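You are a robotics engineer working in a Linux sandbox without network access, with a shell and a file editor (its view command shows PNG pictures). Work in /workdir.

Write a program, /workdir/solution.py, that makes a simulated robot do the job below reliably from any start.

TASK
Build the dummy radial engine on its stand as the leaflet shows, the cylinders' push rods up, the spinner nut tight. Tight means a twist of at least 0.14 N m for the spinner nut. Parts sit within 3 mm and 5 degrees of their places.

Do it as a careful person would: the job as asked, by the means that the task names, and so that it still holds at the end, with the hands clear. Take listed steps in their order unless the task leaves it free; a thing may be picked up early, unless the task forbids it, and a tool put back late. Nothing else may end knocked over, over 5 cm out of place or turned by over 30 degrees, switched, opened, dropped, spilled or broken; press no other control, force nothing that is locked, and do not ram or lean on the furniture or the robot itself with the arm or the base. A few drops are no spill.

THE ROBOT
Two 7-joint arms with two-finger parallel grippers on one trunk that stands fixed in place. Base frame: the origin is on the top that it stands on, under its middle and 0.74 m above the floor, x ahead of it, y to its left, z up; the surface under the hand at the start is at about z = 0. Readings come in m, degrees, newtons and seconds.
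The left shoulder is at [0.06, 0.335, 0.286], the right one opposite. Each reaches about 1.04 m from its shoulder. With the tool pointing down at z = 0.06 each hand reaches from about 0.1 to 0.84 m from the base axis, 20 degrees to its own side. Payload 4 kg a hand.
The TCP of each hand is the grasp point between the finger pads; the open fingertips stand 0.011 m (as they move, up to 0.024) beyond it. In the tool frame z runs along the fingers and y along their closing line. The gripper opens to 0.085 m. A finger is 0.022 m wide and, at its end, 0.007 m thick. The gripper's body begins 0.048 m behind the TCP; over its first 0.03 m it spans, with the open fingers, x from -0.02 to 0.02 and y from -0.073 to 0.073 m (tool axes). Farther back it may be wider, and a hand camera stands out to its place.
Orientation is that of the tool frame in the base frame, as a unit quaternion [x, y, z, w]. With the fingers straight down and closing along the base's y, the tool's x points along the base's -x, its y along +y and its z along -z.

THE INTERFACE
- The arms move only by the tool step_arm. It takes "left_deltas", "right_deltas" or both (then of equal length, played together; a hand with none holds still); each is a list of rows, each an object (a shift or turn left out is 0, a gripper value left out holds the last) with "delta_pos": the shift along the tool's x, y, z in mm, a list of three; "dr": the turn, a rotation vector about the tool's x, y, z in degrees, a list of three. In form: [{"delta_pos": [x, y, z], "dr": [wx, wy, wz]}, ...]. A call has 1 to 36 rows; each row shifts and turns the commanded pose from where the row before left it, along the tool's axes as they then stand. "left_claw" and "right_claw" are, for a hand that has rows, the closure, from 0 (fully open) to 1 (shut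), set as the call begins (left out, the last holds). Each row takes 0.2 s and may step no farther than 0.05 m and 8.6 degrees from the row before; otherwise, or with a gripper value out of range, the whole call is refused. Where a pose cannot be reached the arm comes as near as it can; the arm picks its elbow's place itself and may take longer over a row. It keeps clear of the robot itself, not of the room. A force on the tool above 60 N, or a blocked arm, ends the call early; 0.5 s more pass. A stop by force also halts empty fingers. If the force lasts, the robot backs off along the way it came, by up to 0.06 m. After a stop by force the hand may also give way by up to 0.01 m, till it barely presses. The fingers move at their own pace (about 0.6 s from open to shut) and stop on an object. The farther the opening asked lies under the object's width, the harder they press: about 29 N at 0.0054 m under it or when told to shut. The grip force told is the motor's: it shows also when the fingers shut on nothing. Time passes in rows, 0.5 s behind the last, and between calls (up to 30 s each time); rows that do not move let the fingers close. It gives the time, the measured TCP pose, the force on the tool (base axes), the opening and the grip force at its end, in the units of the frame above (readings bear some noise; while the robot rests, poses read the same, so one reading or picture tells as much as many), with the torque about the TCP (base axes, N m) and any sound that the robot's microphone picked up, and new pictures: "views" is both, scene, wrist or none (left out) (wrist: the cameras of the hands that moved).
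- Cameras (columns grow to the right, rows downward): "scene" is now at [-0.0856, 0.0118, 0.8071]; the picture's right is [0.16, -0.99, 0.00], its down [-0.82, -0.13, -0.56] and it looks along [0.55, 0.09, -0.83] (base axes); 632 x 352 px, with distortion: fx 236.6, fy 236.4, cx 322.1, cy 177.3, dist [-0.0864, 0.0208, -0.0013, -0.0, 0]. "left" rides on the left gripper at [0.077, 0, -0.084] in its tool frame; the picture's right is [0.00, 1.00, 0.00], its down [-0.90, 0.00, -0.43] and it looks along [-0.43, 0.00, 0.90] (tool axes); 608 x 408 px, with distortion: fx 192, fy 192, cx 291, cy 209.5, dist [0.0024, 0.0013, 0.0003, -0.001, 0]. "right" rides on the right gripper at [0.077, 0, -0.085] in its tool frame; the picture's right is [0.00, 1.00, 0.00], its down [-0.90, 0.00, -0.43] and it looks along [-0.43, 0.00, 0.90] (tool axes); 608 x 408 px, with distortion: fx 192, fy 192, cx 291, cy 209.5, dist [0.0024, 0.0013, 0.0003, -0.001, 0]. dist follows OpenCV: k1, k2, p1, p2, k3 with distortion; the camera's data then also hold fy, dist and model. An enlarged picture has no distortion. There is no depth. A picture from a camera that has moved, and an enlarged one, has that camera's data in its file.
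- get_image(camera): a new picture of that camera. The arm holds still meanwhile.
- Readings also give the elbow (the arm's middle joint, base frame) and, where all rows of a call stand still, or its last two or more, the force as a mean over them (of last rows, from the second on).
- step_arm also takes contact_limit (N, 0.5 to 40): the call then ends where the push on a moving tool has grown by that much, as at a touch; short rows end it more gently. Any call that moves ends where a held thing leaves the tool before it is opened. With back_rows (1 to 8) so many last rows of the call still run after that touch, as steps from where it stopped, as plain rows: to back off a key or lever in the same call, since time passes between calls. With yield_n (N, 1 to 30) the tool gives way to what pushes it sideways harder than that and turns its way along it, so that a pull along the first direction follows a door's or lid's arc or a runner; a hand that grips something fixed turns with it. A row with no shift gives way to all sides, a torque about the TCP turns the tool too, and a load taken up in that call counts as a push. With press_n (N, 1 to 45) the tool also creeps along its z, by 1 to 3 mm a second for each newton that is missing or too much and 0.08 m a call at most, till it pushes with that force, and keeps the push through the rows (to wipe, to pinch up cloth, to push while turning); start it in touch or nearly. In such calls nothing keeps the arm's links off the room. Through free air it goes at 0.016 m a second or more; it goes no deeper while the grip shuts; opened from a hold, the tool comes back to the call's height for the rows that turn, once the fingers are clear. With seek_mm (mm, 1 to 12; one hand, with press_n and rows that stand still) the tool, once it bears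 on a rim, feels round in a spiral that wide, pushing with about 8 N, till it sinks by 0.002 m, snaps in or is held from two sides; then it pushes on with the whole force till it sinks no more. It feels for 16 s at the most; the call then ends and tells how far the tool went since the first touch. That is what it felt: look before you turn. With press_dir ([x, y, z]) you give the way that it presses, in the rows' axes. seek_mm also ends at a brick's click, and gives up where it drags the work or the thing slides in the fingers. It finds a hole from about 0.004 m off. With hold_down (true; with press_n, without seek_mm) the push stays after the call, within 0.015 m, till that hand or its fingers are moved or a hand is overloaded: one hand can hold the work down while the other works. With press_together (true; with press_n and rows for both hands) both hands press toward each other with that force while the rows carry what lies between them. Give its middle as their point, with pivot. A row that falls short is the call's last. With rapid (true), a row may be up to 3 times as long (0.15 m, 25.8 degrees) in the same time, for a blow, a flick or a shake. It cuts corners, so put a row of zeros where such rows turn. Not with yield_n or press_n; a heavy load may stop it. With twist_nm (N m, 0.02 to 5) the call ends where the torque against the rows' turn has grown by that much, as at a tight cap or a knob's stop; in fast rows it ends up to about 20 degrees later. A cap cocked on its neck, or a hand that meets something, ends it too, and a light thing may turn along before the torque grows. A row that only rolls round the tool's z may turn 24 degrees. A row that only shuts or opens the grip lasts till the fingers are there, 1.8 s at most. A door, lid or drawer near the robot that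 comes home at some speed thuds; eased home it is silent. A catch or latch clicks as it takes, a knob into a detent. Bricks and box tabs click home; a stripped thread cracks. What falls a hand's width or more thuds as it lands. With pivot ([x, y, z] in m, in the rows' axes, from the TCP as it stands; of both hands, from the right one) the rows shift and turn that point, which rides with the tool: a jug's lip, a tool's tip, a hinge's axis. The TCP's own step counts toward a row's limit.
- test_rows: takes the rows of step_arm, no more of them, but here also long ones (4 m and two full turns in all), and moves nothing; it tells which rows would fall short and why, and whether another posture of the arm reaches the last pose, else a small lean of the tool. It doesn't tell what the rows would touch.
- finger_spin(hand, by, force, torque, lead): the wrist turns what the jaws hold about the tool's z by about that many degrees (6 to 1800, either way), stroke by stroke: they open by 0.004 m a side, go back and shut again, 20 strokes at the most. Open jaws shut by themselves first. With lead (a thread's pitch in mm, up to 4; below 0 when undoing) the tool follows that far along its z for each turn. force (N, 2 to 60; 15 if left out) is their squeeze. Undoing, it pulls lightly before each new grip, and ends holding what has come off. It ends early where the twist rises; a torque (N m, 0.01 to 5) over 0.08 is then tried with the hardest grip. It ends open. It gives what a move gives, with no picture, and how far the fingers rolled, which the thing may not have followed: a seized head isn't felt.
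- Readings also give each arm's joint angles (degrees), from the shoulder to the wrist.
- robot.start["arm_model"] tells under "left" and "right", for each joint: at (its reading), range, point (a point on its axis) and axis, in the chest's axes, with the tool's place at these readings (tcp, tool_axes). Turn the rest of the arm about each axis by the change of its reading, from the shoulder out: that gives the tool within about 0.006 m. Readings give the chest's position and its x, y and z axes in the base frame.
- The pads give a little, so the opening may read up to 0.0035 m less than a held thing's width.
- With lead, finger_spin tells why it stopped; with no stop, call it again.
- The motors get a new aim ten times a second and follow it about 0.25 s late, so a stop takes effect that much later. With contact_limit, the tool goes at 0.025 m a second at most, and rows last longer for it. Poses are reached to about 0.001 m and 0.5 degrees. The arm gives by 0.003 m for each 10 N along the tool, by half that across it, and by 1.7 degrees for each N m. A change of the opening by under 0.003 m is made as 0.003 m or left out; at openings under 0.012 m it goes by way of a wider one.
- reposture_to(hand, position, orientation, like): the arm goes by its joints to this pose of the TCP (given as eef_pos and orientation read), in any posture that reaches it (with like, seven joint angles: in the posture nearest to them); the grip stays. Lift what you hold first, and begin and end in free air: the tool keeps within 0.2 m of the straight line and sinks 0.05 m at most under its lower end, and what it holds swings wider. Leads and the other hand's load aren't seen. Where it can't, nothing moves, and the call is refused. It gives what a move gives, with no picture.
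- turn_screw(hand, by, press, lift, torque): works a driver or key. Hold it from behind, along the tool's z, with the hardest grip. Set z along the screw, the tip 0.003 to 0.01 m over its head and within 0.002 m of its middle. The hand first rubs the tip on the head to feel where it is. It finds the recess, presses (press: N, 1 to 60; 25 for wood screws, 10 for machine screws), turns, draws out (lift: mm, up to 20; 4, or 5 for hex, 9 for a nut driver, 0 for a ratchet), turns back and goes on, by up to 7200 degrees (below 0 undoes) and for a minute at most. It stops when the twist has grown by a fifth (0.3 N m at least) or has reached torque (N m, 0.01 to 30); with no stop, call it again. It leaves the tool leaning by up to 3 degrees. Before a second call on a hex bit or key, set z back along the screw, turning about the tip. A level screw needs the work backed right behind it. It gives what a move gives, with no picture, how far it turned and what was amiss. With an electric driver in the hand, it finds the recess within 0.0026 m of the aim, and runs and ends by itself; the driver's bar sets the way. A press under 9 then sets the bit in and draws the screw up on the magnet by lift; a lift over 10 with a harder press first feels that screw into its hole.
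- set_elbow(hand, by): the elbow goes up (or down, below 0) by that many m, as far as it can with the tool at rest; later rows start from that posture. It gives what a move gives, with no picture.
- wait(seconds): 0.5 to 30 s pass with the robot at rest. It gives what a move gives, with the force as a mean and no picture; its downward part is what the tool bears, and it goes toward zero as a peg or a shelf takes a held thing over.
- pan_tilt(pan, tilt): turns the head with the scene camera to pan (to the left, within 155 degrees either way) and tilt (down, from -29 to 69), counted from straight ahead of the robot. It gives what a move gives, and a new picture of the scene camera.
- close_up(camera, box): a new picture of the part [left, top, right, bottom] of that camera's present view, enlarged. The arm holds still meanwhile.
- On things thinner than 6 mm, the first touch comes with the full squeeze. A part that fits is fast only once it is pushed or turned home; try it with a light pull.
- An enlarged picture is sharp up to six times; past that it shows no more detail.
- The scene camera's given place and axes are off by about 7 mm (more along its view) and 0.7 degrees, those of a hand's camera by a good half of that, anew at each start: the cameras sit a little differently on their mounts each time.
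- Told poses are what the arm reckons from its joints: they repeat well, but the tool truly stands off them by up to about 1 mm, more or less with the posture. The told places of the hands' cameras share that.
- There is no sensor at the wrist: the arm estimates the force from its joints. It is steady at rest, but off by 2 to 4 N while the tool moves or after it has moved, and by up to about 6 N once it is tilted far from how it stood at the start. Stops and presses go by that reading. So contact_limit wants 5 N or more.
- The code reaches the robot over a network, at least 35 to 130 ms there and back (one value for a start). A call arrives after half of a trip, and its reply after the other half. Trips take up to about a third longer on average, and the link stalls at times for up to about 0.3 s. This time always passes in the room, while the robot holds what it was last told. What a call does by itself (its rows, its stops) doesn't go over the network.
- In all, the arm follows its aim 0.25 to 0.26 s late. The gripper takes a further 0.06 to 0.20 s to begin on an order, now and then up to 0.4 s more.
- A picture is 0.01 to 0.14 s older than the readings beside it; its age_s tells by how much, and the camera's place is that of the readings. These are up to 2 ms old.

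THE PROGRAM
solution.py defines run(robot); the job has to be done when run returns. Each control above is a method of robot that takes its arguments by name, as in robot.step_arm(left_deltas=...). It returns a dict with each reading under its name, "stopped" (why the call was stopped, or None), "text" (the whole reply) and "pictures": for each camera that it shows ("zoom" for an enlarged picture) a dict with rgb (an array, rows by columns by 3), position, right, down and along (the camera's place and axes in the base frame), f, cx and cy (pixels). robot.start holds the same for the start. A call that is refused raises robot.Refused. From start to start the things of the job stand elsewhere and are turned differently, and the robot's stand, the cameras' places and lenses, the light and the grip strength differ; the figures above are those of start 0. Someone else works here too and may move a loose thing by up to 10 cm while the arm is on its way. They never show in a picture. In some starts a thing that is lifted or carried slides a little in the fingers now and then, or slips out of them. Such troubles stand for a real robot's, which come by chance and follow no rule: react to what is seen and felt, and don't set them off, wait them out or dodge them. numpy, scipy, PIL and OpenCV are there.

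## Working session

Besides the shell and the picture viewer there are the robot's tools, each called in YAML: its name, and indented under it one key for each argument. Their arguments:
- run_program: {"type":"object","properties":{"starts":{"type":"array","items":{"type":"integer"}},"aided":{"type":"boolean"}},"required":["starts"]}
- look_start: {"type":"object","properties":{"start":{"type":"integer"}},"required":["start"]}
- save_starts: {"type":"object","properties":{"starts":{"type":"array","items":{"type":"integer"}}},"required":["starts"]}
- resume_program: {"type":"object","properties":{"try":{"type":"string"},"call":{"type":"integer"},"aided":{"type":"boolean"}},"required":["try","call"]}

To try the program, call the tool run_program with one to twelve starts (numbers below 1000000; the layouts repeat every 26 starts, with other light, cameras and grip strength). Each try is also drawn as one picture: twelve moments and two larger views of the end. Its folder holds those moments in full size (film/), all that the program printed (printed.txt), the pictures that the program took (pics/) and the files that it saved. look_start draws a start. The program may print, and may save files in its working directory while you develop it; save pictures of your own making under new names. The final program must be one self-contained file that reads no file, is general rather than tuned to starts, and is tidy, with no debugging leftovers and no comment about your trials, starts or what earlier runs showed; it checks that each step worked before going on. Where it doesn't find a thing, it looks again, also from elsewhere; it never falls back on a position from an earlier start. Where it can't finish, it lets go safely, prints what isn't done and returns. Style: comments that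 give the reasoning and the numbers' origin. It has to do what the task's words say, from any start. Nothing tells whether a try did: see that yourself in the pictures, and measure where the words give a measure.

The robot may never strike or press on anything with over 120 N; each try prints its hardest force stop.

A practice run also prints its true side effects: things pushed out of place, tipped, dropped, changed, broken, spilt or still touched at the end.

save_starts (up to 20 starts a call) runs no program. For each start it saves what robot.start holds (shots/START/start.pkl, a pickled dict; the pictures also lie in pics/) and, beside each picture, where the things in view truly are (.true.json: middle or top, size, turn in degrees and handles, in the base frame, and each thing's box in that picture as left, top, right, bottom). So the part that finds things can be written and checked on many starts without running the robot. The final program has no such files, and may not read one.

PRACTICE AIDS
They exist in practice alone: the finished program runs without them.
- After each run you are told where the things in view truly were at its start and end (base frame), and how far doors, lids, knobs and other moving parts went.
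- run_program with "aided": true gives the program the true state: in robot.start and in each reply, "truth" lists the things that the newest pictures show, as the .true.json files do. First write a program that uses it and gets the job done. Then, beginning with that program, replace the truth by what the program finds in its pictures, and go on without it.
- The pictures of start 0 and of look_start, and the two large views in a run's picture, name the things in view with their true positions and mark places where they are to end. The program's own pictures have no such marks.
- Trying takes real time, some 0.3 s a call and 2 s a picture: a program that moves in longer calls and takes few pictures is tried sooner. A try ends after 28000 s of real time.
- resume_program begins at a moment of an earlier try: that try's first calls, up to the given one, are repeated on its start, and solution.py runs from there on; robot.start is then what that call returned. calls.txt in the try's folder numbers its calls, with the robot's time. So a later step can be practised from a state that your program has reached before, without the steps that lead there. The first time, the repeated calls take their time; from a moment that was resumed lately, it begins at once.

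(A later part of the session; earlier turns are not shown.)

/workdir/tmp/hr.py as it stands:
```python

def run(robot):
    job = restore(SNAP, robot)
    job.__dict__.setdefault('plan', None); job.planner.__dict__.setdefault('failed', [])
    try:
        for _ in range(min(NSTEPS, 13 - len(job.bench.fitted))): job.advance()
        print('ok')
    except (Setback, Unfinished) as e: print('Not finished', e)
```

```bash
cd /workdir && cat src/g_plan.py
```

```text
# ---------------------------------------------------------------- choosing how to hold a part

class Grasp:
    """The tool's pose on a part, with the closing line level and the fingers leaning about it.

    For righting, the part is turned a quarter about the closing line before it is set down; the
    fingers then lean the other way. rest is the turn in which it is set down; depth is how far
    the fingertips reach past the grip's point.
    """

    def __init__(self, thing, grip, lean, righting):
        point, line, self.span = grip
        kind, pose, line = thing.kind, thing.pose, thing.pose[:3, :3] @ line
        facing = about('z', heading(line) - 90)
        local = inv(pose) @ frame(apply(pose, point)) @ facing @ FINGERS_DOWN @ about('y', lean)
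        rolls = [facing @ about('y', roll) @ inv(facing) @ pose for roll in ([90, -90] if righting else [0, 9, -9])]
        if righting:
            rest = max(rolls, key=lambda turned: turned[2, 2] - (turned @ local)[2, 2] / 2)
        else:                   # a nut on its side is laid on its dome; else it would tip there and roll
            rest = min(rolls, key=lambda turned: turned[2, 2]) if kind is NUT and -0.1 < pose[2, 2] < 0.1 else pose
        self.rights = rest[2, 2] > 0.95
        self.rest = kind.lying(about('z', heading(rest[:3, 0])) if self.rights else rest)
        depth, self.leans = np.inf, []
        for end in [pose] if thing.upright else [pose, self.rest]:
            # The fingertips' corners, 11 mm aside, stay 1.8 mm over the table, or less for the thin washer.
            tool, floor = end @ local, min(1.8 * MM, kind.shape.top / 6)
            if end[2, 2] > 0.95:
                floor = max(floor, end[2, 3] + kind.floor)
            depth = min(depth, (tool[2, 3] - 11 * MM * abs(tool[2, 0]) - floor) / max(-tool[2, 2], 0.1))
            self.leans.append(np.degrees(np.arctan2(tool[2, 0], -tool[2, 2])))
        self.depth, self.tool = depth, local @ shift(z=depth - fingertip(self.span))
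        covered = not thing.upright or point[2] - depth / np.cos(lean * DEG) < kind.shape.top - 2.5 * MM
        stable = any(rest[2, :3] @ other[2, :3] > 0.97 for other in kind.rests)
        useful = not righting or stable and rest[2, 2] > pose[2, 2] + 0.7
        self.possible = covered and useful and abs(line[2]) < 0.17 and np.abs(self.leans).max() < 62


@cache
def hand_at(opening):
    return hand_shape(opening)


def clearance(tool, opening, points):
    """The least distance between the hand and some points, up to 20 mm."""
    local = apply(inv(tool), points)
    local = local[(np.abs(local - [0.027, 0, -0.088]) < [0.093, 0.1, 0.132]).all(1)]      # near the hand's bounds
    return hand_at(opening).gap(local).min(initial=0.02) if len(local) else 0.02


CARRY_HEIGHT = 0.19         # a part's height when it arrives over the engine: clear of the shaft
NUT_START = 150             # degrees that the nut is turned under a light push, so that its thread catches


class Plan:
    """Which arm takes which thing, how, and whether only to fetch it to a better place.

    grasp: None if the thing is dragged under the shut fingertips; opening: that of the fingers
    before they close; way: the tool's poses for picking it up or dragging it; goal: the part's
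    pose at the end and the tool's way there and back.
    """

    def __init__(self, cost, arm, thing, grasp, opening, fetch, points):
        self.cost, self.arm, self.thing, self.grasp, self.opening = cost, arm, thing, grasp, opening
        self.fetch, self.points = fetch, points
        self.way = self.goal = None


class Planner:
    """The arm nearer to the stand builds. Parts that it cannot take as it needs them are first
    fetched, by either arm, to a free spot."""

    def __init__(self, bench):
        self.bench, self.room, self.arms = bench, bench.room, bench.cell.arms
        self.builder = min(self.arms, key=lambda arm: self.room.from_stand(arm.chain.points[1]))
        self.failed = []            # plans that have failed since the last part was fitted

    # ---- where to

    def seats(self, kind):
        """The poses that the next part of a kind may take."""
        stand = self.room.stand
        if kind is CYLINDER:
            slots = [stand @ about('z', k * 360 / 7) @ shift(32.5 * MM, 0, kind.seat) for k in range(7)]
            return [slot for slot in slots if all(norm(slot - part.pose) > 0.1 for part in self.bench.fitted)]
        # The leaflet shows the propeller square to the stand's middle line.
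        turns = (90, 270) if kind is PROPELLER else range(0, 360, 30)
        return [stand @ about('z', turn) @ shift(z=kind.seat) for turn in turns]

    def way_to_seat(self, plan):
        kind, grasp = plan.thing.kind, plan.grasp
        picked = plan.thing.pose @ grasp.tool
        for seat in sorted(self.seats(kind), key=lambda seat: heading_change(picked, seat @ grasp.tool)):
            home = seat @ grasp.tool
            end = home @ about('z', NUT_START + 20) if kind is NUT else home
            way = [shift(z=CARRY_HEIGHT - seat[2, 3]) @ home, home, end, end @ shift(z=-0.07)]
            if (clearance(shift(z=4 * MM) @ home, grasp.span + 8 * MM, plan.points) > 0
                    and len(self.builder.postures_for(way))):
                return seat, way
        return None

    def free_spots(self, thing, points):
        """Bare places before the leaflet and in the builder's reach, the nearest and roomiest first."""
        room = self.room
        spots = np.mgrid[-0.3:0.8:0.03, -0.9:0.9:0.03, 0:1].reshape(3, -1).T
        reach, to_stand = norm((spots - self.builder.chain.points[1])[:, :2], axis=1), room.from_stand(spots)
        spots = spots[(reach > 0.29) & (reach < 0.69) & (to_stand > 0.18) & (to_stand < 0.52)
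                      & (room.inside_table(spots) > 0.06) & (room.gap(spots + 0.1 * UP) > 0.11)
                      & (apply(inv(room.leaflet), spots)[:, 1] > -0.02)]
        awkward = np.abs(norm((spots - self.builder.chain.points[1])[:, :2], axis=1) - 0.475)
        taken = np.vstack([points, *(outline for _, outline in self.bench.strangers)])
        spare = KDTree(taken[:, :2]).query(spots[:, :2])[0] - min(thing.kind.shape.radius, 0.05)
        cost = (norm(spots - thing.middle, axis=1) - 5 * np.minimum(spare, 0.05) + 4 * np.maximum(awkward, 0.145)
                - 2 * np.minimum(room.inside_table(spots), 0.2) - 4 * np.minimum(room.gap(spots + 0.1 * UP), 0.17))
        good = (spare > 0.025) & (norm(spots - thing.middle, axis=1) > 0.04 * thing.upright)
        return spots[good][np.argsort(cost[good])]

    def is_handy(self, thing, points):
        """Whether the builder could take a part with upright fingers or, if it is not upright, could right it."""
        if not thing.upright:
            plans = self.options(thing, points, only_righting=True)
            return self.best(plan for plan in plans if plan.arm is self.builder) is not None
        tools = (thing.pose @ Grasp(thing, grip, 0, False).tool for grip in thing.kind.grips[::3])
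        return any(len(self.builder.postures_for([shift(z=0.08) @ tool, tool])) for tool in tools)

    def way_to_spot(self, plan):
        kind, grasp, points = plan.thing.kind, plan.grasp, plan.points
        spots, looks_ahead = self.free_spots(plan.thing, points), 0
        for some in spots[:6], spots[6::8]:
            for place, turn in product(some, (0, 45, -45, 90, -90, 135, -135, 180)):
                pose = kind.lying(about('z', turn) @ grasp.rest, place)
                tool, centres = pose @ grasp.tool, [(apply(pose, centre), radius) for centre, radius in kind.balls]
                way = [shift(z=0.1) @ tool, tool, tool @ shift(z=-0.07)]
                if (all(norm(points - centre, axis=1).min() > radius + 0.015 and self.room.inside_table(centre) > 0.03
                        for centre, radius in centres)
                        and clearance(tool, grasp.span + 12 * MM, points) > 8 * MM and len(plan.arm.postures_for(way))):
                    if self.is_handy(Thing(kind, pose, 2), points):
                        return pose, way
                    if (looks_ahead := looks_ahead + 1) > 24 and not grasp.rights:
                        return None
        return None

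    # ---- where from

    def stays_clear(self, way, opening, points):
        fingers = np.vstack(hand_at(opening).solids[:2])
        return all(clearance(pose, opening, points) > 0 and self.room.gap(apply(pose, fingers)).min() > 0
                   for a, b in zip(way, way[1:]) for pose in between(a, b, 0.015, 15))

    def way_to_pick(self, plan):
        """In along the fingers from as near as the air is free, and out straight up.

        From under the plate's rim the part is first drawn outward, just clear of the table.
        """
        thing, grasp = plan.thing, plan.grasp
        tool, half = thing.pose @ grasp.tool, grasp.span / 2 / MM + 13
        low = np.vstack([apply(thing.pose, thing.kind.shape.cloud),
                         apply(tool, box((-11, 11), (-half, half), (fingertip(grasp.span) / MM,)))])
        innermost = low[self.room.from_stand(low).argmin()]
        outward, radius = (innermost - self.room.stand[:3, 3]) * [1, 1, 0], self.room.from_stand(innermost)
        under = PLATE_RADIUS + 8 * MM - radius
        out = [tool]
        if under > 0 and innermost[2] < PLATE_HEIGHT:
            out += [shift(z=3 * MM) @ tool, frame(3 * MM * UP + 1.3 * under * outward / radius) @ tool]
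        for height in 0.08, 0.14:
            way = [tool @ shift(z=-height), *out, shift(z=height) @ out[-1]]
            if (len(plan.arm.postures_for(way)) and self.stays_clear(way[:2], plan.opening, plan.points)
                    and self.stays_clear(way[1:], grasp.span, plan.points)):
                return way
        return None

    def reluctance(self, arm, tool):
        """The cost of calling the second arm, of moving the hand, and of trying again what has failed."""
        failures = sum(plan.arm is arm and norm((plan.way[1] - tool)[:3, 3]) < 0.03
                       and heading_change(plan.way[1], tool) < 40 for plan in self.failed)
        there = any(arm.is_near(tool @ shift(z=-height)) for height in (0.08, 0.14))
        moving = 12 + 70 * (arm is not self.builder) + heading_change(arm.pose, tool) / 30
        return 25 * failures + moving * (not there)

    def options(self, thing, points, only_righting=False):
        """Plans, still without their ways, for all grasps that keep the hand off the neighbours."""
        kind, near = thing.kind, points[norm(points - thing.middle, axis=1) < 0.3]
        rightings = [False] if thing.upright else [True] if only_righting else [True, False]
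        for (rank, grip), lean, righting in product(enumerate(kind.grips + kind.spare_grips),
                                                    (0, 15, -15, 30, -30, 45, -45, 60), rightings):
            grasp = Grasp(thing, grip, lean, righting)
            if not grasp.possible:
                continue
            tool = thing.pose @ grasp.tool
            room, play = max((min(clearance(tool, grasp.span + play, near), 6 * MM) + play / 4, play)
                             for play in (16 * MM, 8 * MM))
            if room < play / 4 + 1 * MM:
                continue
            # Costs are in degrees of lean. Upright fingers are best and a low camera is worst;
            # then come room for the fingers, the kind's first grip, and a part that is plainly seen.
            cost = max(max(lean, -1.5 * lean) for lean in grasp.leans) + 6 * (10 - room / MM)
            cost += (norm(grip[0] - kind.grips[0][0]) + abs(grip[2] - kind.grips[0][2])) / MM / 2
            cost += 30 * max(0.0, 1.8 - thing.merit) + 120 * (not thing.upright and not righting)
            if kind is NUT and rank >= len(kind.grips):     # its dome squirts out of a shallow grip
                cost += 40 * max(0.0, 8 - grasp.depth / MM)
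            # The nut is turned about the tool's axis; a low camera sees a cylinder end on and misjudges it.
            suits = {NUT: lean == 0, CYLINDER: -15 <= lean <= 30}.get(kind, True)
            direct = kind is self.bench.due and thing.upright and rank < len(kind.grips) and suits
            for arm in self.arms:
                extra = self.reluctance(arm, tool)
                for fetch in (True, False) if direct and arm is self.builder else (True,):
                    yield Plan(cost + extra + 60 * fetch, arm, thing, grasp, grasp.span + play, fetch, points)

    def best(self, plans):
        """The cheapest of some plans that the arms can carry out; None if there is none."""
        for plan in sorted(plans, key=lambda plan: plan.cost):
            plan.way = self.way_to_pick(plan)
            plan.goal = plan.way and (self.way_to_spot(plan) if plan.fetch else self.way_to_seat(plan))
            if plan.goal:
                return plan
        return None

    def drag(self, thing):
        """A plan to draw a flat part into the open, where the fingers have room to take it.

        This is the only way for a propeller whose hub is hemmed in: its twisted blades roll over in a grip.
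        """
        kind, points = thing.kind, self.bench.obstacles(but=thing)
        if kind not in (PROPELLER, HUB) or not thing.upright:
            return None
        others, body = KDTree(points), apply(thing.pose, kind.shape.cloud)
        outward = heading(thing.middle - self.room.stand[:3, 3])
        for distance, aside in product((0.04, 0.055, 0.07, 0.09, 0.12), (0, 25, -25, 50, -50, 75, -75, 110, -110, 180)):
            step = distance * about('z', outward + aside)[:3, 0]
            moved = Thing(kind, frame(step) @ thing.pose, 2)
            swept = others.query(body + np.linspace(0, step, 12)[:, None])[0].min(1)
            if (self.room.from_stand(moved.middle) < 0.16 or self.room.inside_table(moved.middle) < 0.04
                    or swept.min() < min(swept[0], 6 * MM)
                    or not any(map(self.way_to_pick, self.options(moved, points)))):
                continue
            top = frame(apply(thing.pose, [0, 0, kind.shape.top + fingertip(0)]))
            touches = [(arm, top @ about('z', outward + turn) @ shift(x=off * MM) @ FINGERS_DOWN, off)
                       for arm, off, turn in product(self.arms, (0, 4, 8), (0, 30, -30, 60, -60, 90, -90, 180))]
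            for arm, touch, _ in sorted(touches, key=lambda item: self.reluctance(*item[:2]) + item[2]):
                way = [shift(z=0.08) @ touch, touch, frame(step) @ touch, frame(step + 0.08 * UP) @ touch]
                if (clearance(touch, 0, points) > 2 * MM and self.stays_clear(way, 0, points)
                        and len(arm.postures_for(way))):
                    plan = Plan(0, arm, thing, None, 0, True, points)
                    plan.way, plan.goal = way, (moved.pose, way)
                    return plan
        return None

    def plan(self, things):
        return (self.best(plan for thing in things for plan in self.options(thing, self.bench.obstacles(but=thing)))
                or next(filter(None, map(self.drag, things)), None))

    def clear_rim(self):
        """A plan for a part that hugs the plate, where the growing engine would shut it in."""
        if self.bench.due is not CYLINDER or len(self.failed) > 5:
            return None
        return self.plan([thing for thing in self.bench.things
                          if thing.sure and self.room.from_stand(thing.middle) < 0.135])

    def make_room(self):
        """A plan to take a neighbour away from a due part that no hand can get at."""
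        due = [apply(thing.pose, thing.kind.shape.middle) for thing in self.bench.loose(self.bench.due)]
        others = [thing for thing in self.bench.things if thing.sure and thing.kind is not self.bench.due]
        return self.plan([thing for thing in others if due
                          and thing.kind.shape.gap(apply(inv(thing.pose), due)).min() < 0.06])
```

```bash
cd /workdir && cat src/d_arm.py src/e_cell.py
```

```text
# ---------------------------------------------------------------- the arms

class Chain:
    """An arm's kinematics from the robot's own model, for many postures (radians) at once."""

    def __init__(self, model, chest):
        self.axes = np.array(model['axis']) / norm(model['axis'], axis=1)[:, None]
        self.points = np.array(model['point']) + chest
        turn = Rotation.from_matrix(np.transpose(model['tool_axes']))
        self.tool = frame(np.add(model['tcp'], chest), turn.as_matrix())
        self.low, self.high = np.radians(model['range']).T
        self.low[5] = 6 * DEG           # the wrist stays bent one way: the robot refuses to go to a straight one
        # Restate the model for all readings zero: the arm then stands upright, its axes along z and y.
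        self.tool, self.points, self.axes = (v[0] for v in self.forward(-np.radians([model['at']])))

    def forward(self, postures):
        """The tool's poses, and a point and the direction of each joint's axis."""
        moved, points, axes = np.tile(np.eye(4), (len(postures), 1, 1)), [], []
        for point, axis, angles in zip(self.points, self.axes, postures.T):
            points.append(moved[:, :3, :3] @ point + moved[:, :3, 3])
            axes.append(moved[:, :3, :3] @ axis)
            moved[:, :3, :3] = moved[:, :3, :3] @ Rotation.from_rotvec(np.outer(angles, axis)).as_matrix()
            moved[:, :3, 3] = points[-1] - moved[:, :3, :3] @ point
        return moved @ self.tool, np.stack(points, 1), np.stack(axes, 1)

    def settle(self, postures, poses, rounds=3):
        """The least change of the joints that puts the tool at the poses, as step_arm makes it."""
        for _ in range(rounds):
            tools, points, axes = self.forward(postures)
            miss = np.hstack([poses[..., :3, 3] - tools[:, :3, 3],
                              Rotation.from_matrix(poses[..., :3, :3] @ tools[:, :3, :3].mT).as_rotvec()])
            slopes = np.concatenate([np.cross(axes, tools[:, None, :3, 3] - points), axes], 2)
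            change = slopes @ np.linalg.solve(slopes.mT @ slopes + 1e-5 * np.eye(6), miss[..., None])
            postures = postures + np.clip(change[..., 0], -0.5, 0.5)
        return postures, np.abs(miss).max(1) < 2 * MM

    def postures(self, pose):
        """Postures for a pose: the elbow all round its circle, shoulder and wrist both ways."""
        shoulder, elbow, wrist = self.points[[1, 3, 5]]
        upper, fore = norm(elbow - shoulder), norm(wrist - elbow)
        span = apply(pose @ inv(self.tool), wrist) - shoulder
        cosine = (span @ span - upper ** 2 - fore ** 2) / (2 * upper * fore)
        if abs(cosine) >= 1:
            return np.empty((0, 7))
        bend = Rotation.from_euler('y', np.arccos(cosine))
        aimed = Rotation.align_vectors([span], [upper * UP + bend.apply(fore * UP)])[0]
        swings = Rotation.from_rotvec(np.outer(np.arange(0, 360, 12) * DEG, span / norm(span))) * aimed
        wrists = (swings * bend).inv() * Rotation.from_matrix((pose @ inv(self.tool))[:3, :3])
        ways = [(euler, euler * [1, -1, 1] + [np.pi, 0, np.pi])
                for euler in (swings.as_euler('ZYZ'), wrists.as_euler('ZYZ'))]
        angles = np.vstack([np.column_stack([a, np.full(len(a), np.arccos(cosine)), b])
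                            for a in ways[0] for b in ways[1]]) * self.axes.sum(1).round()
        return self.settle((angles + np.pi) % (2 * np.pi) - np.pi, pose, rounds=2)[0]


# Spheres around the links: (first joint, last joint, share of the way between them, radius).
LINK_BALLS = np.array([(1, 3, share, 0.075) for share in (0.4, 0.6, 0.8, 1)]
                      + [(3, 5, share, 0.06) for share in (0.25, 0.5, 0.75, 1)])
# Spheres around the wrist, the gripper's body and the camera: x, y, z in the tool frame and radius.
HAND_BALLS = np.array([(0, 0, -0.25, 0.055), (0, 0, -0.19, 0.055), (0, 0, -0.13, 0.05),
                       (0, 0.035, -0.075, 0.04), (0, -0.035, -0.075, 0.04),
                       (0.075, 0.03, -0.1, 0.03), (0.075, -0.03, -0.1, 0.03)])
FINGER_BALLS = np.array([(0, 0.026, 0, 0.026), (0, -0.026, 0, 0.026)])      # for any opening

# The camera leans 25.5 degrees toward the fingers, and its rows run along their closing line.
CAMERA_TURN = about('y', -25.5) @ about('z', 90)


class Arm:
    """One arm with its gripper and camera."""

    def __init__(self, cell, side):
        self.cell, self.side = cell, side
        self.chain = Chain(cell.reading['arm_model'][side], cell.reading['chest position'])
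        self.level = 0.0                # the table's height by this arm's readings; poses here are free of it
        self.aim = self.pose            # as last commanded: the arm scatters around this, not around its reading
        self.lens = cell.reading['pictures'][side]
        self.mount = frame(apply(inv(self.pose), self.lens['position'])) @ CAMERA_TURN     # as told, in the tool frame
        self.offset = np.zeros(3)       # from the pictures' reckoning of places to that of the readings
        self.correction = np.eye(4)     # from the camera's told pose to its true one
        self.load = None                # the kind of the part in the fingers
        self.held = None                # its pose in the tool frame
        self.plan = None                # and the plan by which it was taken
        self.random = np.random.default_rng(0)

    @property
    def pose(self):
        turn = Rotation.from_quat(self.cell.reading[self.side + '_orientation'])
        return frame(self.cell.reading[self.side + '_eef_pos'] - self.level * UP, turn.as_matrix())

    @property
    def posture(self):
        return np.radians(self.cell.reading[self.side + '_joint angles'])

    @property
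    def opening(self):
        return self.cell.reading[self.side + '_gripper_width']

    @property
    def force(self):
        return np.array(self.cell.reading[self.side + '_ft_force'])

    @property
    def squeezes(self):
        return self.cell.reading[self.side + '_gripper_force'] > 3

    # ---- planning

    def balls(self, postures):
        """Centres and radii of spheres around the arm; those of fingers and load come last."""
        tools, joints, _ = self.chain.forward(postures)
        first, last = (joints[:, LINK_BALLS[:, k].astype(int)] for k in (0, 1))
        riders = [*HAND_BALLS, *FINGER_BALLS]
        if self.load:
            riders += [(*apply(self.held, centre), radius) for centre, radius in self.load.balls]
        riders = np.array(riders)
        centres = [first + LINK_BALLS[:, 2:3] * (last - first),
                   riders[:, :3] @ tools[:, :3, :3].mT + tools[:, None, :3, 3]]
        return np.concatenate(centres, 1), np.r_[LINK_BALLS[:, 3], riders[:, 3]]

    @cached_property
    def parked(self):
        """Upper arm upright and forearm level, pointing as far from the other arm as the wall allows."""
        postures = np.radians([[inward, 0, 0, 90, 0, 20, 0] for inward in range(-30, 91, 15)])
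        centres, radii = self.balls(postures)
        from_elbow_on = (self.cell.room.gap(centres) - radii)[:, len(LINK_BALLS) // 2:]
        return postures[np.argmax(np.minimum(from_elbow_on.min(1), 0.02))]

    def room_to_spare(self, postures, at_work=False, now=False):
        """Each sphere's and joint's margin, with the other arm parked or as it is now.

        At work the hand may come down among the parts, and the planner checks the fingers more exactly.
        """
        centres, radii = self.balls(postures)
        gaps = self.cell.room.gap(centres)
        links, rigid = len(LINK_BALLS), len(LINK_BALLS) + len(HAND_BALLS)
        among_parts = self.cell.room.gap_over_parts(centres)
        if at_work:
            among_parts[:, links + 2:] = centres[:, links + 2:, 2] - 0.005
            among_parts[:, rigid:] = gaps[:, rigid:] = 1
        gaps = np.minimum(gaps, among_parts)
        for arm in self.cell.arms:
            foot = arm.chain.points[1]
            column = off_segment(centres, foot * [1, 1, 0], foot) - 0.07
            if arm is self:             # the upper arm cannot hit its own column, the hand can hit both
                column[:, :links // 2] = 1
                elbows = centres[:, None, links // 2 - 1]
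                column[:, links:] = np.minimum(column[:, links:], off_segment(centres[:, links:], foot, elbows) - 0.07)
            else:                       # the robot itself refuses to come much closer than 20 mm
                theirs, sizes = arm.balls((arm.posture if now else arm.parked)[None])
                column = np.minimum(column, (norm(centres[:, :, None] - theirs, axis=3) - sizes).min(2) - 0.02)
            gaps = np.minimum(gaps, column)
        limits = np.minimum(postures - self.chain.low, self.chain.high - postures) - 4 * DEG
        return np.hstack([gaps - radii, limits])

    def follow(self, starts, poses, slack=0.0):
        """The postures from which straight moves lead through the poses, and each one's least margin."""
        postures, least = starts, np.full(len(starts), 0.06)
        for pose in [step for a, b in zip(poses, poses[1:]) for step in between(a, b, 0.03, 8)]:
            if len(postures):
                postures, reached = self.chain.settle(postures, pose)
                least = np.minimum(least, self.room_to_spare(postures, at_work=True).min(1))
                least = np.minimum(least, (postures[:, 3] - 12 * DEG) / 4)      # a straight elbow stalls
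                good = reached & (least > -slack)
                starts, postures, least = starts[good], postures[good], least[good]
        return starts, least

    def postures_for(self, poses):
        """Postures in free air at the first pose that suit all the poses, best first."""
        starts = self.chain.postures(poses[0])
        if len(starts):
            starts = starts[self.room_to_spare(starts).min(1) > 0]
        starts, least = self.follow(starts, [poses[0], *poses])
        elbow_height = self.chain.forward(starts)[1][:, 3, 2] if len(starts) else 0
        cost = norm((starts - self.posture) * [1, 1, 1, 1, 0.7, 1, 0.4], axis=1) - 10 * least - 2 * elbow_height
        return starts[np.argsort(cost)]

    def is_near(self, pose):
        return norm((pose - self.aim)[:3, 3]) < 0.025 and heading_change(pose, self.aim) < 17

    def can_glide(self, poses):
        """The arm gets into a planned posture only nearly, hence the slack."""
        log('glide margin', self.follow(self.posture[None], [self.aim, *poses], 1)[1].round(3))  # DEV
        return len(self.follow(self.posture[None], [self.aim, *poses], slack=0.012)[0]) > 0

    def route(self, goals, roundabout=False):
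        """Postures that lead to one of the goals: straight, or by way of two that are raised and varied."""
        start, room = self.posture, self.cell.room
        allowed = np.minimum(self.room_to_spare(start[None], now=True) - 2 * MM, 0)

        def free(a, b):
            line = np.vstack([start, goal, np.linspace(a, b, 2 + int(np.abs(b - a).max() / (2.5 * DEG)))])
            if (self.room_to_spare(line, now=True) < allowed).any():
                return False
            places, (centres, radii) = self.chain.forward(line)[0][:, :3, 3], self.balls(line)
            # A load stays over the table if it can, in case it slips.
            if self.load and attempt < 300 and room.inside_table(places).min() < 0:
                return False
            # The lightest graze turns the propeller, so from either end on the headroom is to grow to 20 mm.
            headroom = (room.gap_over_parts(centres) - radii).min(1)
            wanted = (headroom[:2, None] + norm(places - places[:2, None], axis=2) / 5).min(0)
            return attempt >= 600 or (headroom + 2 * MM > np.minimum(wanted, 0.02)).all()

        for attempt in range(60 * roundabout, 1200):
            spread = attempt % 300 / 300
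            goal = goals[min(int(self.random.exponential(15 * spread)), len(goals) - 1)]
            if not roundabout and free(start, goal):
                return [start, goal]
            ends = np.array([start, goal])
            raised = self.chain.forward(ends)[0]
            raised[:, 2, 3] += self.random.uniform(0.03, min(0.1 + 3 * spread, 0.35), 2)
            a, b = self.chain.settle(ends, raised)[0] + self.random.normal(0, 0.6 * spread, (2, 7))
            for path in ([start, a, goal], [start, b, goal], [start, a, b, goal]):
                if all(free(*leg) for leg in zip(path, path[1:])):
                    return path
        raise Setback(f'the {self.side} arm finds no free way')

    # ---- moving

    def travel(self, poses):
        """Go through the air to the first pose, in a posture that suits all of them."""
        goals = self.postures_for(poses)
        if not len(goals):
            raise Setback(f'the {self.side} arm cannot reach')
        self.travel_to(goals)

    def travel_any(self, ways):
        """Go to the first pose of that way which needs the least turn of the hand and is in reach; gives the way."""
        ways = sorted(ways, key=lambda way: heading_change(way[0], self.aim))
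        way = next((way for way in ways if len(self.postures_for(way))), ways[0])
        self.travel(way)
        return way

    def travel_to(self, goals):
        """The robot may refuse a leg for reasons of its own; then another route is tried from where the arm is."""
        for attempt in range(4):
            path = self.route(goals, roundabout=attempt > 0)
            with suppress(Refusal):
                for start, end in zip(path, path[1:]):
                    self._leg(start, end)
                return
        raise Setback(f'the robot refuses to move its {self.side} arm there')

    def park(self):
        goal = np.r_[self.parked[:6], np.clip(self.posture[6], -2.8, 2.8)]
        if np.abs(goal - self.posture).max() > 10 * DEG:
            self.travel_to([goal])

    def _leg(self, start, end):
        """reposture_to goes straight in the joints only while the tool stays near the straight line."""
        tools = self.chain.forward(np.linspace(start, end, 15))[0]
        way = tools[:, :3, 3]
        if off_segment(way, way[0], way[-1]).max() < 0.14 and way[:, 2].min() > min(way[[0, -1], 2]) - 0.03:
            try:
                self.command('reposture_to', shift(z=-self.level) @ tools[-1], hand=self.side,
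                             position=way[-1].tolist(), like=np.degrees(end).tolist(),
                             orientation=Rotation.from_matrix(tools[-1, :3, :3]).as_quat().tolist())
                return
            except Refusal:
                if np.abs(end - start).max() < 30 * DEG:
                    raise
        self._leg(start, (start + end) / 2)
        self._leg((start + end) / 2, end)

    def glide(self, pose, stride=0.02, **options):
        """Move the tool straight; tells whether it got there (False after a touch with contact_limit)."""
        poses = [self.aim] + between(self.aim, pose, stride, 6)
        for first in range(0, len(poses) - 1, 36):
            piece = poses[first:first + 37]
            steps = [step_of(inv(a) @ b) for a, b in zip(piece, piece[1:])]
            rows = [{'delta_pos': (s[:3] / MM).tolist(), 'dr': (s[3:] / DEG).tolist()} for s in steps]
            if not self.command('step_arm', piece[-1], **{self.side + '_deltas': rows}, **options):
                return False
        return True

    def command(self, tool, aim, **arguments):
        """Make a move toward an aim (None if the robot feels its own way); False if it ended early."""
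        reply = self.cell.call(tool, **arguments)
        short = reply['stopped'] is None and 'out of reach' in reply['text']
        self.aim = self.pose if aim is None or reply['stopped'] or short else aim
        if self.load and (self.opening < 0.012 or 'left the tool' in str(reply['stopped'])):
            lost, self.load = self.load, None
            raise Slip(lost, self.aim[:3, 3])
        if short:
            raise Shortfall(f'the {self.side} arm is at the end of its reach')
        if reply['stopped'] and aim is not None and 'contact_limit' not in arguments:
            raise Setback(f'the {self.side} arm was stopped: {reply["stopped"]}')
        return reply['stopped'] is None

    def rise(self, height):
        self.glide(shift(z=height) @ self.aim)

    def press_down(self, rows, force, **options):
        down = (self.aim[:3, :3].T @ -UP).tolist()
        self.command('step_arm', None, **{self.side + '_deltas': rows}, press_n=force, press_dir=down, **options)

    def set_fingers(self, opening):
        """One still row lasts till the fingers are there."""
        self.cell.call('step_arm', **{self.side + '_deltas': [{'delta_pos': [0, 0, 0]}],
                                      self.side + '_claw': float(np.clip(1 - opening / 0.085, 0, 1))})

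    # ---- looking

    def look(self, point=None, width=None):
        """The camera's whole view, or a close-up this wide around a point."""
        picture = self.cell.picture(self.side, self.lens, self.pose @ self.mount @ self.correction, point, width)
        view = View(picture, self.offset, self.correction)
        view.tool = frame(self.offset) @ view.told @ inv(self.mount)     # steadier than the tool's own reading
        view.screens = [(hand_shape(self.opening, camera=False), view.tool)]
        log_bias(self, view)  # DEV
        return view

    def pose_to_see(self, point, distance, turn, lean=0.0):
        """The tool pose that has a point in the middle of the picture; lean 0 is fingers down."""
        pose = about('z', turn) @ FINGERS_DOWN @ about('y', lean)
        return frame(point - apply(pose @ self.mount, [0, 0, distance])) @ pose

    def calibrate(self, engine, guess):
        """Find the camera's place on its mount from views all round the engine; gives the stand's pose."""
        middle = guess[:3, 3] + 0.02 * UP
        poses = [self.pose_to_see(middle, distance, turn, lean) for turn in range(0, 360, 30)
                 for lean, distance in ((0, 0.25), (-22, 0.33), (30, 0.3))]
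        poses = [pose for pose in poses if len(self.postures_for([pose]))]
        marks = lathe((92, 0), (33, 24.5), (0, 96), sides=6)
        chosen, seen, readings = [], [], []
        while poses and len(seen) < 6 and len(chosen) < 12:
            # The more the views differ, the better they tell the camera's offset from the stand's.
            novelty = [min(heading_change(pose, other) for other in chosen) if chosen
                       else -heading_change(pose, self.pose) for pose in poses]
            chosen.append(poses.pop(int(np.argmax(novelty))))
            try:
                self.travel(chosen[-1:])
            except Setback:
                continue
            view = self.look(middle, 0.32)
            # The stand repeats every 51 degrees, and the camera may sit some 20 mm off along its view.
            tries = [frame(depth * view.pose[:3, 2]) @ guess @ about('z', turn) for depth in np.linspace(-0.02, 0.02, 7)
                     for turn in ([0] if seen else range(-24, 25, 4))]
            fits = [view.refine(engine, pose, (8, 8, 8, 0.7, 0.7, 3), reaches=(8, 6, 4, 3, 3))
                    for _, pose in view.search(engine, tries, 0.035)]
            pose, share = max(fits, key=lambda fit: fit[1], default=(None, 0))
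            log_share(share)  # DEV
            if share > 0.7:         # a right fit reaches 0.8 and more, a wrong turn about 0.5
                guess = frame(np.r_[pose[:2, 3], PLATE_HEIGHT]) @ about('z', heading(pose[:3, 0]))
                seen.append((view, view.project(apply(pose, marks))))
                readings.append(self.pose)
        if len(seen) < 3:
            raise Setback(f'the {self.side} camera cannot make out the stand')
        # The told places of camera and tool differ by the mount, which turns with the hand, and by a level offset.
        slopes = np.vstack([np.hstack([tool[:3, :3], -np.eye(3, 2)]) for tool in readings])
        gaps = np.concatenate([(view.told - tool)[:3, 3] for (view, _), tool in zip(seen, readings)])
        mount, offset = np.split(np.r_[np.linalg.lstsq(slopes, gaps)[0], 0], 2)
        self.mount = frame(mount) @ CAMERA_TURN

        def misfit(step):
            errors = []
            for view, pixels in seen:
                view.pose = frame(offset) @ view.told @ nudge(step[:6])
                errors.append((view.project(apply(guess @ nudge(step[6:]), marks)) - pixels).ravel())
            return np.r_[np.concatenate(errors) / 2, step / leeway]

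        # A mount is off by some 5 mm (twice that along its view) and 0.5 degrees; the stand is level and on the table.
        leeway = np.array([5, 5, 10, 0.5, 0.5, 0.5, 30, 30, 1, 0.1, 0.1, 5]) * np.tile(np.repeat([MM, DEG], 3), 2)
        solved = least_squares(misfit, np.zeros(12), x_scale=leeway, loss='soft_l1')
        stand = guess @ nudge(solved.x[6:])
        above = stand[2, 3] - PLATE_HEIGHT
        self.correction, self.offset, self.level = nudge(solved.x[:6]), offset - above * UP, self.level + above
        self.aim = shift(z=-above) @ self.aim
        log('calibrated', self.side, SHARES, (offset / MM).round(2), (mount / MM).round(2), fmt(self.correction), fmt(stand), np.std(solved.fun[:-12] * 2).round(2))  # DEV
        return frame(stand[:3, 3] - above * UP) @ about('z', heading(stand[:3, 0]))

# ---------------------------------------------------------------- the work place

def gap_to_post(points, foot, radius, height):
    """A lower bound of the distance from an upright cylinder."""
    aside, above = norm(points[..., :2] - foot[:2], axis=-1) - radius, points[..., 2] - height
    return np.where((aside > 0) & (above > 0), np.hypot(aside, above), np.maximum(aside, above))


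# Spheres over the foot of the mast and along its pole: x, y, z and radius.
MAST_BALLS = np.array([(x, 0, 0.04, 0.065) for x in (-0.1, -0.05, 0, 0.04)]
                      + [(-0.16 * share, 0, 0.1 + 0.65 * share, 0.04) for share in np.linspace(0, 0.7, 10)])


class Room:
    """What the arms must keep clear of.

    table: the frame of the table's top, x along it and y toward the wall; bounds: its least and
    greatest x and y in that frame.
    """

    def __init__(self, stand, leaflet, table, bounds):
        self.stand, self.leaflet, self.table, self.bounds = stand, leaflet, table, np.array(bounds)
        self.posts = [(PLATE_RADIUS + 3 * MM, 0.078), (0.02, 0.16)]     # plate with cylinders; shaft with nut

    def gap(self, points):
        """Distance from the wall, the leaflet and the robot's own mast, its foot and its head."""
        return np.min([self.bounds[1, 1] - apply(inv(self.table), points)[..., 1],
                       LEAFLET.gap(apply(inv(self.leaflet), points)) - 0.012,
                       off_segment(points, np.array([0, 0, 0.1]), np.array([-0.16, 0, 0.75])) - 0.05,
                       off_segment(points, np.array([-0.1, 0, 0.05]), np.array([0.03, 0, 0.05])) - 0.06,
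                       norm(points - [-0.16, 0, 0.87], axis=-1) - 0.14], axis=0)

    def gap_over_parts(self, points):
        """Distance from the engine and from the layer that the loose parts lie in."""
        return np.min([points[..., 2] - 0.04]
                      + [gap_to_post(points, self.stand[:3, 3], *post) for post in self.posts], axis=0)

    def inside_table(self, points):
        """The level distance from the table's nearest edge; negative beyond it."""
        local = apply(inv(self.table), points)[..., :2]
        return np.minimum(local - self.bounds[0], self.bounds[1] - local).min(-1)

    def from_stand(self, points):
        return norm(points[..., :2] - self.stand[:2, 3], axis=-1)


class Head:
    """The scene camera on its mast."""

    def __init__(self, cell):
        self.cell, self.lens = cell, cell.reading['pictures']['scene']
        self.offset = np.zeros(3)       # from this camera's reckoning of places to that of the arms

    def turn(self, pan, tilt):
        self.lens = self.cell.call('pan_tilt', pan=float(pan), tilt=float(tilt))['pictures']['scene']
        return View(self.lens, self.offset)

    def look(self, point=None, width=None):
        """The camera's whole view, or a close-up this wide around a point."""
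        pose = View(self.lens, self.offset).pose
        return View(self.cell.picture('scene', self.lens, pose, point, width), self.offset)

    def align(self, engine, stand):
        """Turn to the stand, and take the offset from where it appears. The mast's top is 0.16 m behind the origin."""
        self.turn(heading(stand[:3, 3] + [0.16, 0, 0]), 62)
        for _, pose in self.look(stand[:3, 3], 0.4).search(engine, [stand], 0.04, keep=1):
            self.offset = self.offset + (stand - pose)[:3, 3]
            log('head', round(_, 2), (self.offset / MM).round(1))  # DEV


class Cell:
    """The robot and its newest readings."""

    def __init__(self, robot):
        self.robot, self.reading = robot, dict(robot.start)
        self.head, self.arms = Head(self), [Arm(self, side) for side in ('left', 'right')]
        self.room = None

    def call(self, tool, **arguments):
        try:
            reply = getattr(self.robot, tool)(**arguments)
        except self.robot.Refused as refusal:
            raise Refusal(f'{tool} was refused: {refusal}') from refusal
        self.reading.update(reply)
        return reply

    def picture(self, camera, lens, pose, point=None, width=None):
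        """A camera's whole picture, or a close-up this wide (m) around a point."""
        if point is None:
            return self.call('get_image', camera=camera)['pictures'][camera]
        size, local = np.array(lens['rgb'].shape[1::-1]), apply(inv(pose), point)
        half = size / 2 * np.clip(width / local[2] * lens['f'] / size[0], 1 / 6, 1)     # sharp up to six times
        pixel = cv2.projectPoints(local[None], np.zeros(3), np.zeros(3), matrix_of(lens), lens['dist'])[0].ravel()
        middle = np.clip(pixel, half, size - half)
        box = np.r_[middle - half, middle + half].round().astype(int).tolist()
        return self.call('close_up', camera=camera, box=box)['pictures']['zoom']

    def robot_in(self, view):
        """The mask of what the robot itself may hide in a view."""
        mask = view.balls(MAST_BALLS[:, :3], MAST_BALLS[:, 3])
        for arm in self.arms:
            centres, radii = arm.balls(arm.posture[None])
            count = len(LINK_BALLS) if norm(view.eye - arm.pose[:3, 3]) < 0.15 else None    # not the camera's own hand
            column = arm.chain.points[1] * [[1, 1, share] for share in np.linspace(0, 1, 8)]
            mask |= view.balls(np.vstack([column, centres[0, :count]]), np.r_[[0.06] * 8, radii[:count]])
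        for shape, pose in view.screens:
            mask |= view.silhouette(shape, pose)
        return mask > 0
```

```bash
cd /workdir && cat lg.sh rs.sh build.sh; ls runs | tail -30; ls runs/046_start383 | head -30
```

```text
#!/bin/bash
# lg.sh run from to
awk -v a=${2:-0} -v b=${3:-99999} '$1>=a && $1<=b' runs/$1/log.txt | sed -E "s/\('//g; s/', /:/g; s/\),//g; s/\)\]/]/; s/  +/ /g; s/stop=stopped in row.*/stop=touch/; s/truth //; s/\[ /[/g" | cut -c1-${W:-190}
#!/bin/bash
# rs.sh RUN call nsteps : build a resume hook
(echo; echo "SNAP='/workdir/runs/$1/s$(printf %03d $2).pkl'; NSTEPS=$3"; cat tmp/hr.py; [ -n "$4" ] && cat $4) > tmp/h.py; ./build.sh tmp/h.py
#!/bin/bash
# usage: build.sh            -> dev build (logs)
#        build.sh hook.py    -> dev build + hook
#        build.sh final      -> final
cat src/*.py dev_common.py > sol.py
if [ "$1" = final ]; then cat src/*.py | grep -v '# DEV$' > solution.py; else cat src/*.py dev_common.py $1 > solution.py; fi
043_start345
043_start346
043_start347
043_start348
043_start349
044_start350
044_start351
044_start352
044_start353
044_start354
044_start355
044_start356
044_start357
044_start358
044_start359
044_start360
044_start361
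045_start358
046_start362
046_start363
046_start368
046_start371
046_start372
046_start373
046_start376
046_start377
046_start378
046_start381
046_start383
046_start384
calls.txt
film
film.png
k002_found.pkl
k003_found.pkl
k004_found.pkl
k005_found.pkl
k006_found.pkl
k007_found.pkl
k008_found.pkl
k009_found.pkl
k010_found.pkl
k011_found.pkl
k012_found.pkl
k014_found.pkl
k015_found.pkl
k016_found.pkl
k018_found.pkl
k019_found.pkl
k020_found.pkl
k022_found.pkl
k024_found.pkl
k026_found.pkl
k027_held.pkl
k029_found.pkl
k030_held.pkl
k033_found.pkl
k034_held.pkl
k037_found.pkl
k038_held.pkl
```

```bash
cd /workdir && tail -45 runs/046_start383/log.txt | sed -E "s/\('//g; s/', /:/g; s/\),//g; s/\)\]/]/; s/  +/ /g" | cut -c1-260; tail -25 runs/046_start383/calls.txt | cut -c1-260
```

```text
603 FITTED 84 propeller 0.75 [[0.33 0.27 0.16] [-0.19 -0.26 1.42]] truth wooden p d=[ 1.3 0.7 -0.5] yaw -179.0 tilt 0
607 PLAN washer right [ 0.647 -0.398 0.016] span 24 leans [0.] open 40 cost 12 
611 survey 85 1
611 found 86 washer yaw 0 up 1.00 m 2.62 [ 0.645 -0.397 0.016] [was:3.47 was:3.11 was:2.03] truth propelle d=[ 1.5 -0.6 0. ] yaw -35.0 tilt 0
611 glide margin [0.06]
616 shut z=34.1 off=[[-0.18 -0.67 0.55] [-0.11 -0.11 0.23]] F=[ 2.2 -0.8 0.6] w=23.5 stop=None
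623 held 87 washer 1.5 [[-1.35 -0.04 -0.05] [ 0.01 -0.04 0. ]] w=23.5 truth propelle d=[ 0.1 -0.3 -0.9] yaw -34.0 tilt 2
625 depth [[0.26 0.12 5.3 ] [-0.11 -0.19 -0.01]] [ 1.4 -1. -0.2] True
627 FITTED 88 washer 0.81 [[-0.41 0.13 0.34] [-0.01 0.12 -0. ]] truth propelle d=[ 1.3 -0.3 -0.5] yaw -25.0 tilt 0
628 PLAN spinner nut right [ 0.675 -0.128 0.013] span 26 leans [0. 9.] open 42 cost 206 fetch 
638 survey 89 1
638 found 90 spinner nut yaw 32 up 0.00 m 2.04 [ 0.673 -0.129 0.013] [spi:3.09 spi:2.73 spi:2.7] truth spinner d=[ 1.4 -0.6 -0. ] yaw 22.0 tilt 90
638 glide margin [0.057]
645 shut z=27.2 off=[[-0.15 0.04 0.12] [-0.14 0.08 0.01]] F=[ 2.8 -0.5 0.3] w=26.0 stop=None
660 held 91 spinner nut 1.35 [[-0.19 -0.1 -0.09] [ 0. -0.03 -0. ]] w=26.0 truth spinner d=[ 1.7 -2.2 -0. ] yaw -108.0 tilt 98
663 set down z=33.5 off=[[0. 0. 0.] [-0. -0. -0.]] F=[ 1.7 -1.5 0.7] w=23.9 stop=stopped in row 1 (right hand): the force on the tool changed by as much as was asked; the commanded pose now lies on the row's line, as far along as the tool got
668 survey 92 1
668 found 93 spinner nut yaw 79 up -0.16 m 2.05 [ 0.655 -0.168 0.013] [spi:2.95 spi:2.48 spi:2.21] truth spinner d=[ 1.9 -0.9 0.7] yaw -41.0 tilt 99
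668 PLAN spinner nut right [ 0.655 -0.168 0.013] span 26 leans [ 60. -39.] open 42 cost 133 fetch 
674 survey 94 1
674 found 95 spinner nut yaw 79 up -0.16 m 2.42 [ 0.655 -0.169 0.013] [spi:3.47 spi:3.1 spi:2.9] truth spinner d=[ 1.6 -1.6 0.7] yaw -41.0 tilt 99
674 glide margin [0.016]
681 shut z=23.4 off=[[-0.06 0.37 -0.23] [-0.24 0.13 0.1 ]] F=[ 2.6 -0.3 -0.5] w=25.2 stop=None
694 held 96 spinner nut 1.44 [[-0.54 0.07 -0.27] [ 0. -0.03 -0. ]] w=25.2 truth spinner d=[ 1.2 -0.8 0.6] yaw 109.0 tilt 0
697 set down z=29.9 off=[[-2.05 0.4 -1.61] [ 0.14 -0.14 0.25]] F=[-0.6 -2.1 1.1] w=25.2 stop=None
699 PLAN spinner nut right [ 0.66 -0.15 0.016] span 26 leans [0.] open 42 cost 13 
704 survey 97 1
704 found 98 spinner nut yaw -56 up 1.00 m 2.11 [ 0.662 -0.151 0.017] [spi:3.16 spi:2.82 spi:2.16] truth spinner d=[ 1.9 -0.8 -0.5] yaw 109.0 tilt 0
704 glide margin [0.057]
710 shut z=26.5 off=[[ 0.09 -0.11 0.53] [0.16 0.05 0.01]] F=[2.4 0.9 0.3] w=25.2 stop=None
717 held 99 spinner nut 1.34 [[-0.77 -0.09 -0.31] [ 0.01 -0.01 -0. ]] w=24.8 truth spinner d=[ 1.7 -1.9 -1. ] yaw 104.0 tilt 0
719 caught 12.9
737 depth [[ 0.65 -0.2 6.07] [0.13 0.21 1.44]] [-2.5 -4.7 10.5] True
801 spin 0.14 None 720.0
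804 square 1 1.22 truth wooden p d=[ 1.3 0.7 -6.5] yaw -179.0 tilt 0
874 spin 0.14 None 890.0
923 ! finger_spin the twist at the wrist rose to the torque asked for None []
923 spin 0.14 the twist at the wrist rose to the torque asked for 373.0
934 ! finger_spin the twist at the wrist rose to the torque asked for None []
934 spin 0.22000000000000003 the twist at the wrist rose to the torque asked for 1.0
946 ! finger_spin the twist at the wrist rose to the torque asked for None []
946 spin 0.16 the twist at the wrist rose to the torque asked for 0.0
948 FITTED 100 spinner nut 0.92 [[-0.31 0.37 0.75] [ 0.18 -0.26 -0. ]] truth spinner d=[ 1.3 -0.3 -1. ] yaw 107.0 tilt 0
949 square -27 1.35 truth wooden p d=[ 1.3 -0.3 -6.5] yaw 153.0 tilt 0
949 PRINT Not finished: the propeller has turned under the nut. Still to be fitted: nothing.
437 716.7 s step_arm
438 716.8 s close_up
439 717.7 s step_arm
440 718.9 s step_arm
441 736.2 s step_arm
442 737.0 s step_arm
443 738.8 s step_arm
444 740.7 s step_arm
445 742.6 s step_arm
446 801.4 s finger_spin
447 802.5 s step_arm
448 803.9 s step_arm
449 803.9 s get_image
450 810.5 s step_arm
451 874.1 s finger_spin
452 922.9 s finger_spin
453 934.5 s finger_spin
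454 945.8 s finger_spin
455 946.8 s step_arm
456 948.1 s step_arm
457 948.2 s close_up
458 949.2 s step_arm
459 949.3 s get_image
460 954.9 s wait
461 958.6 s reposture_to
```

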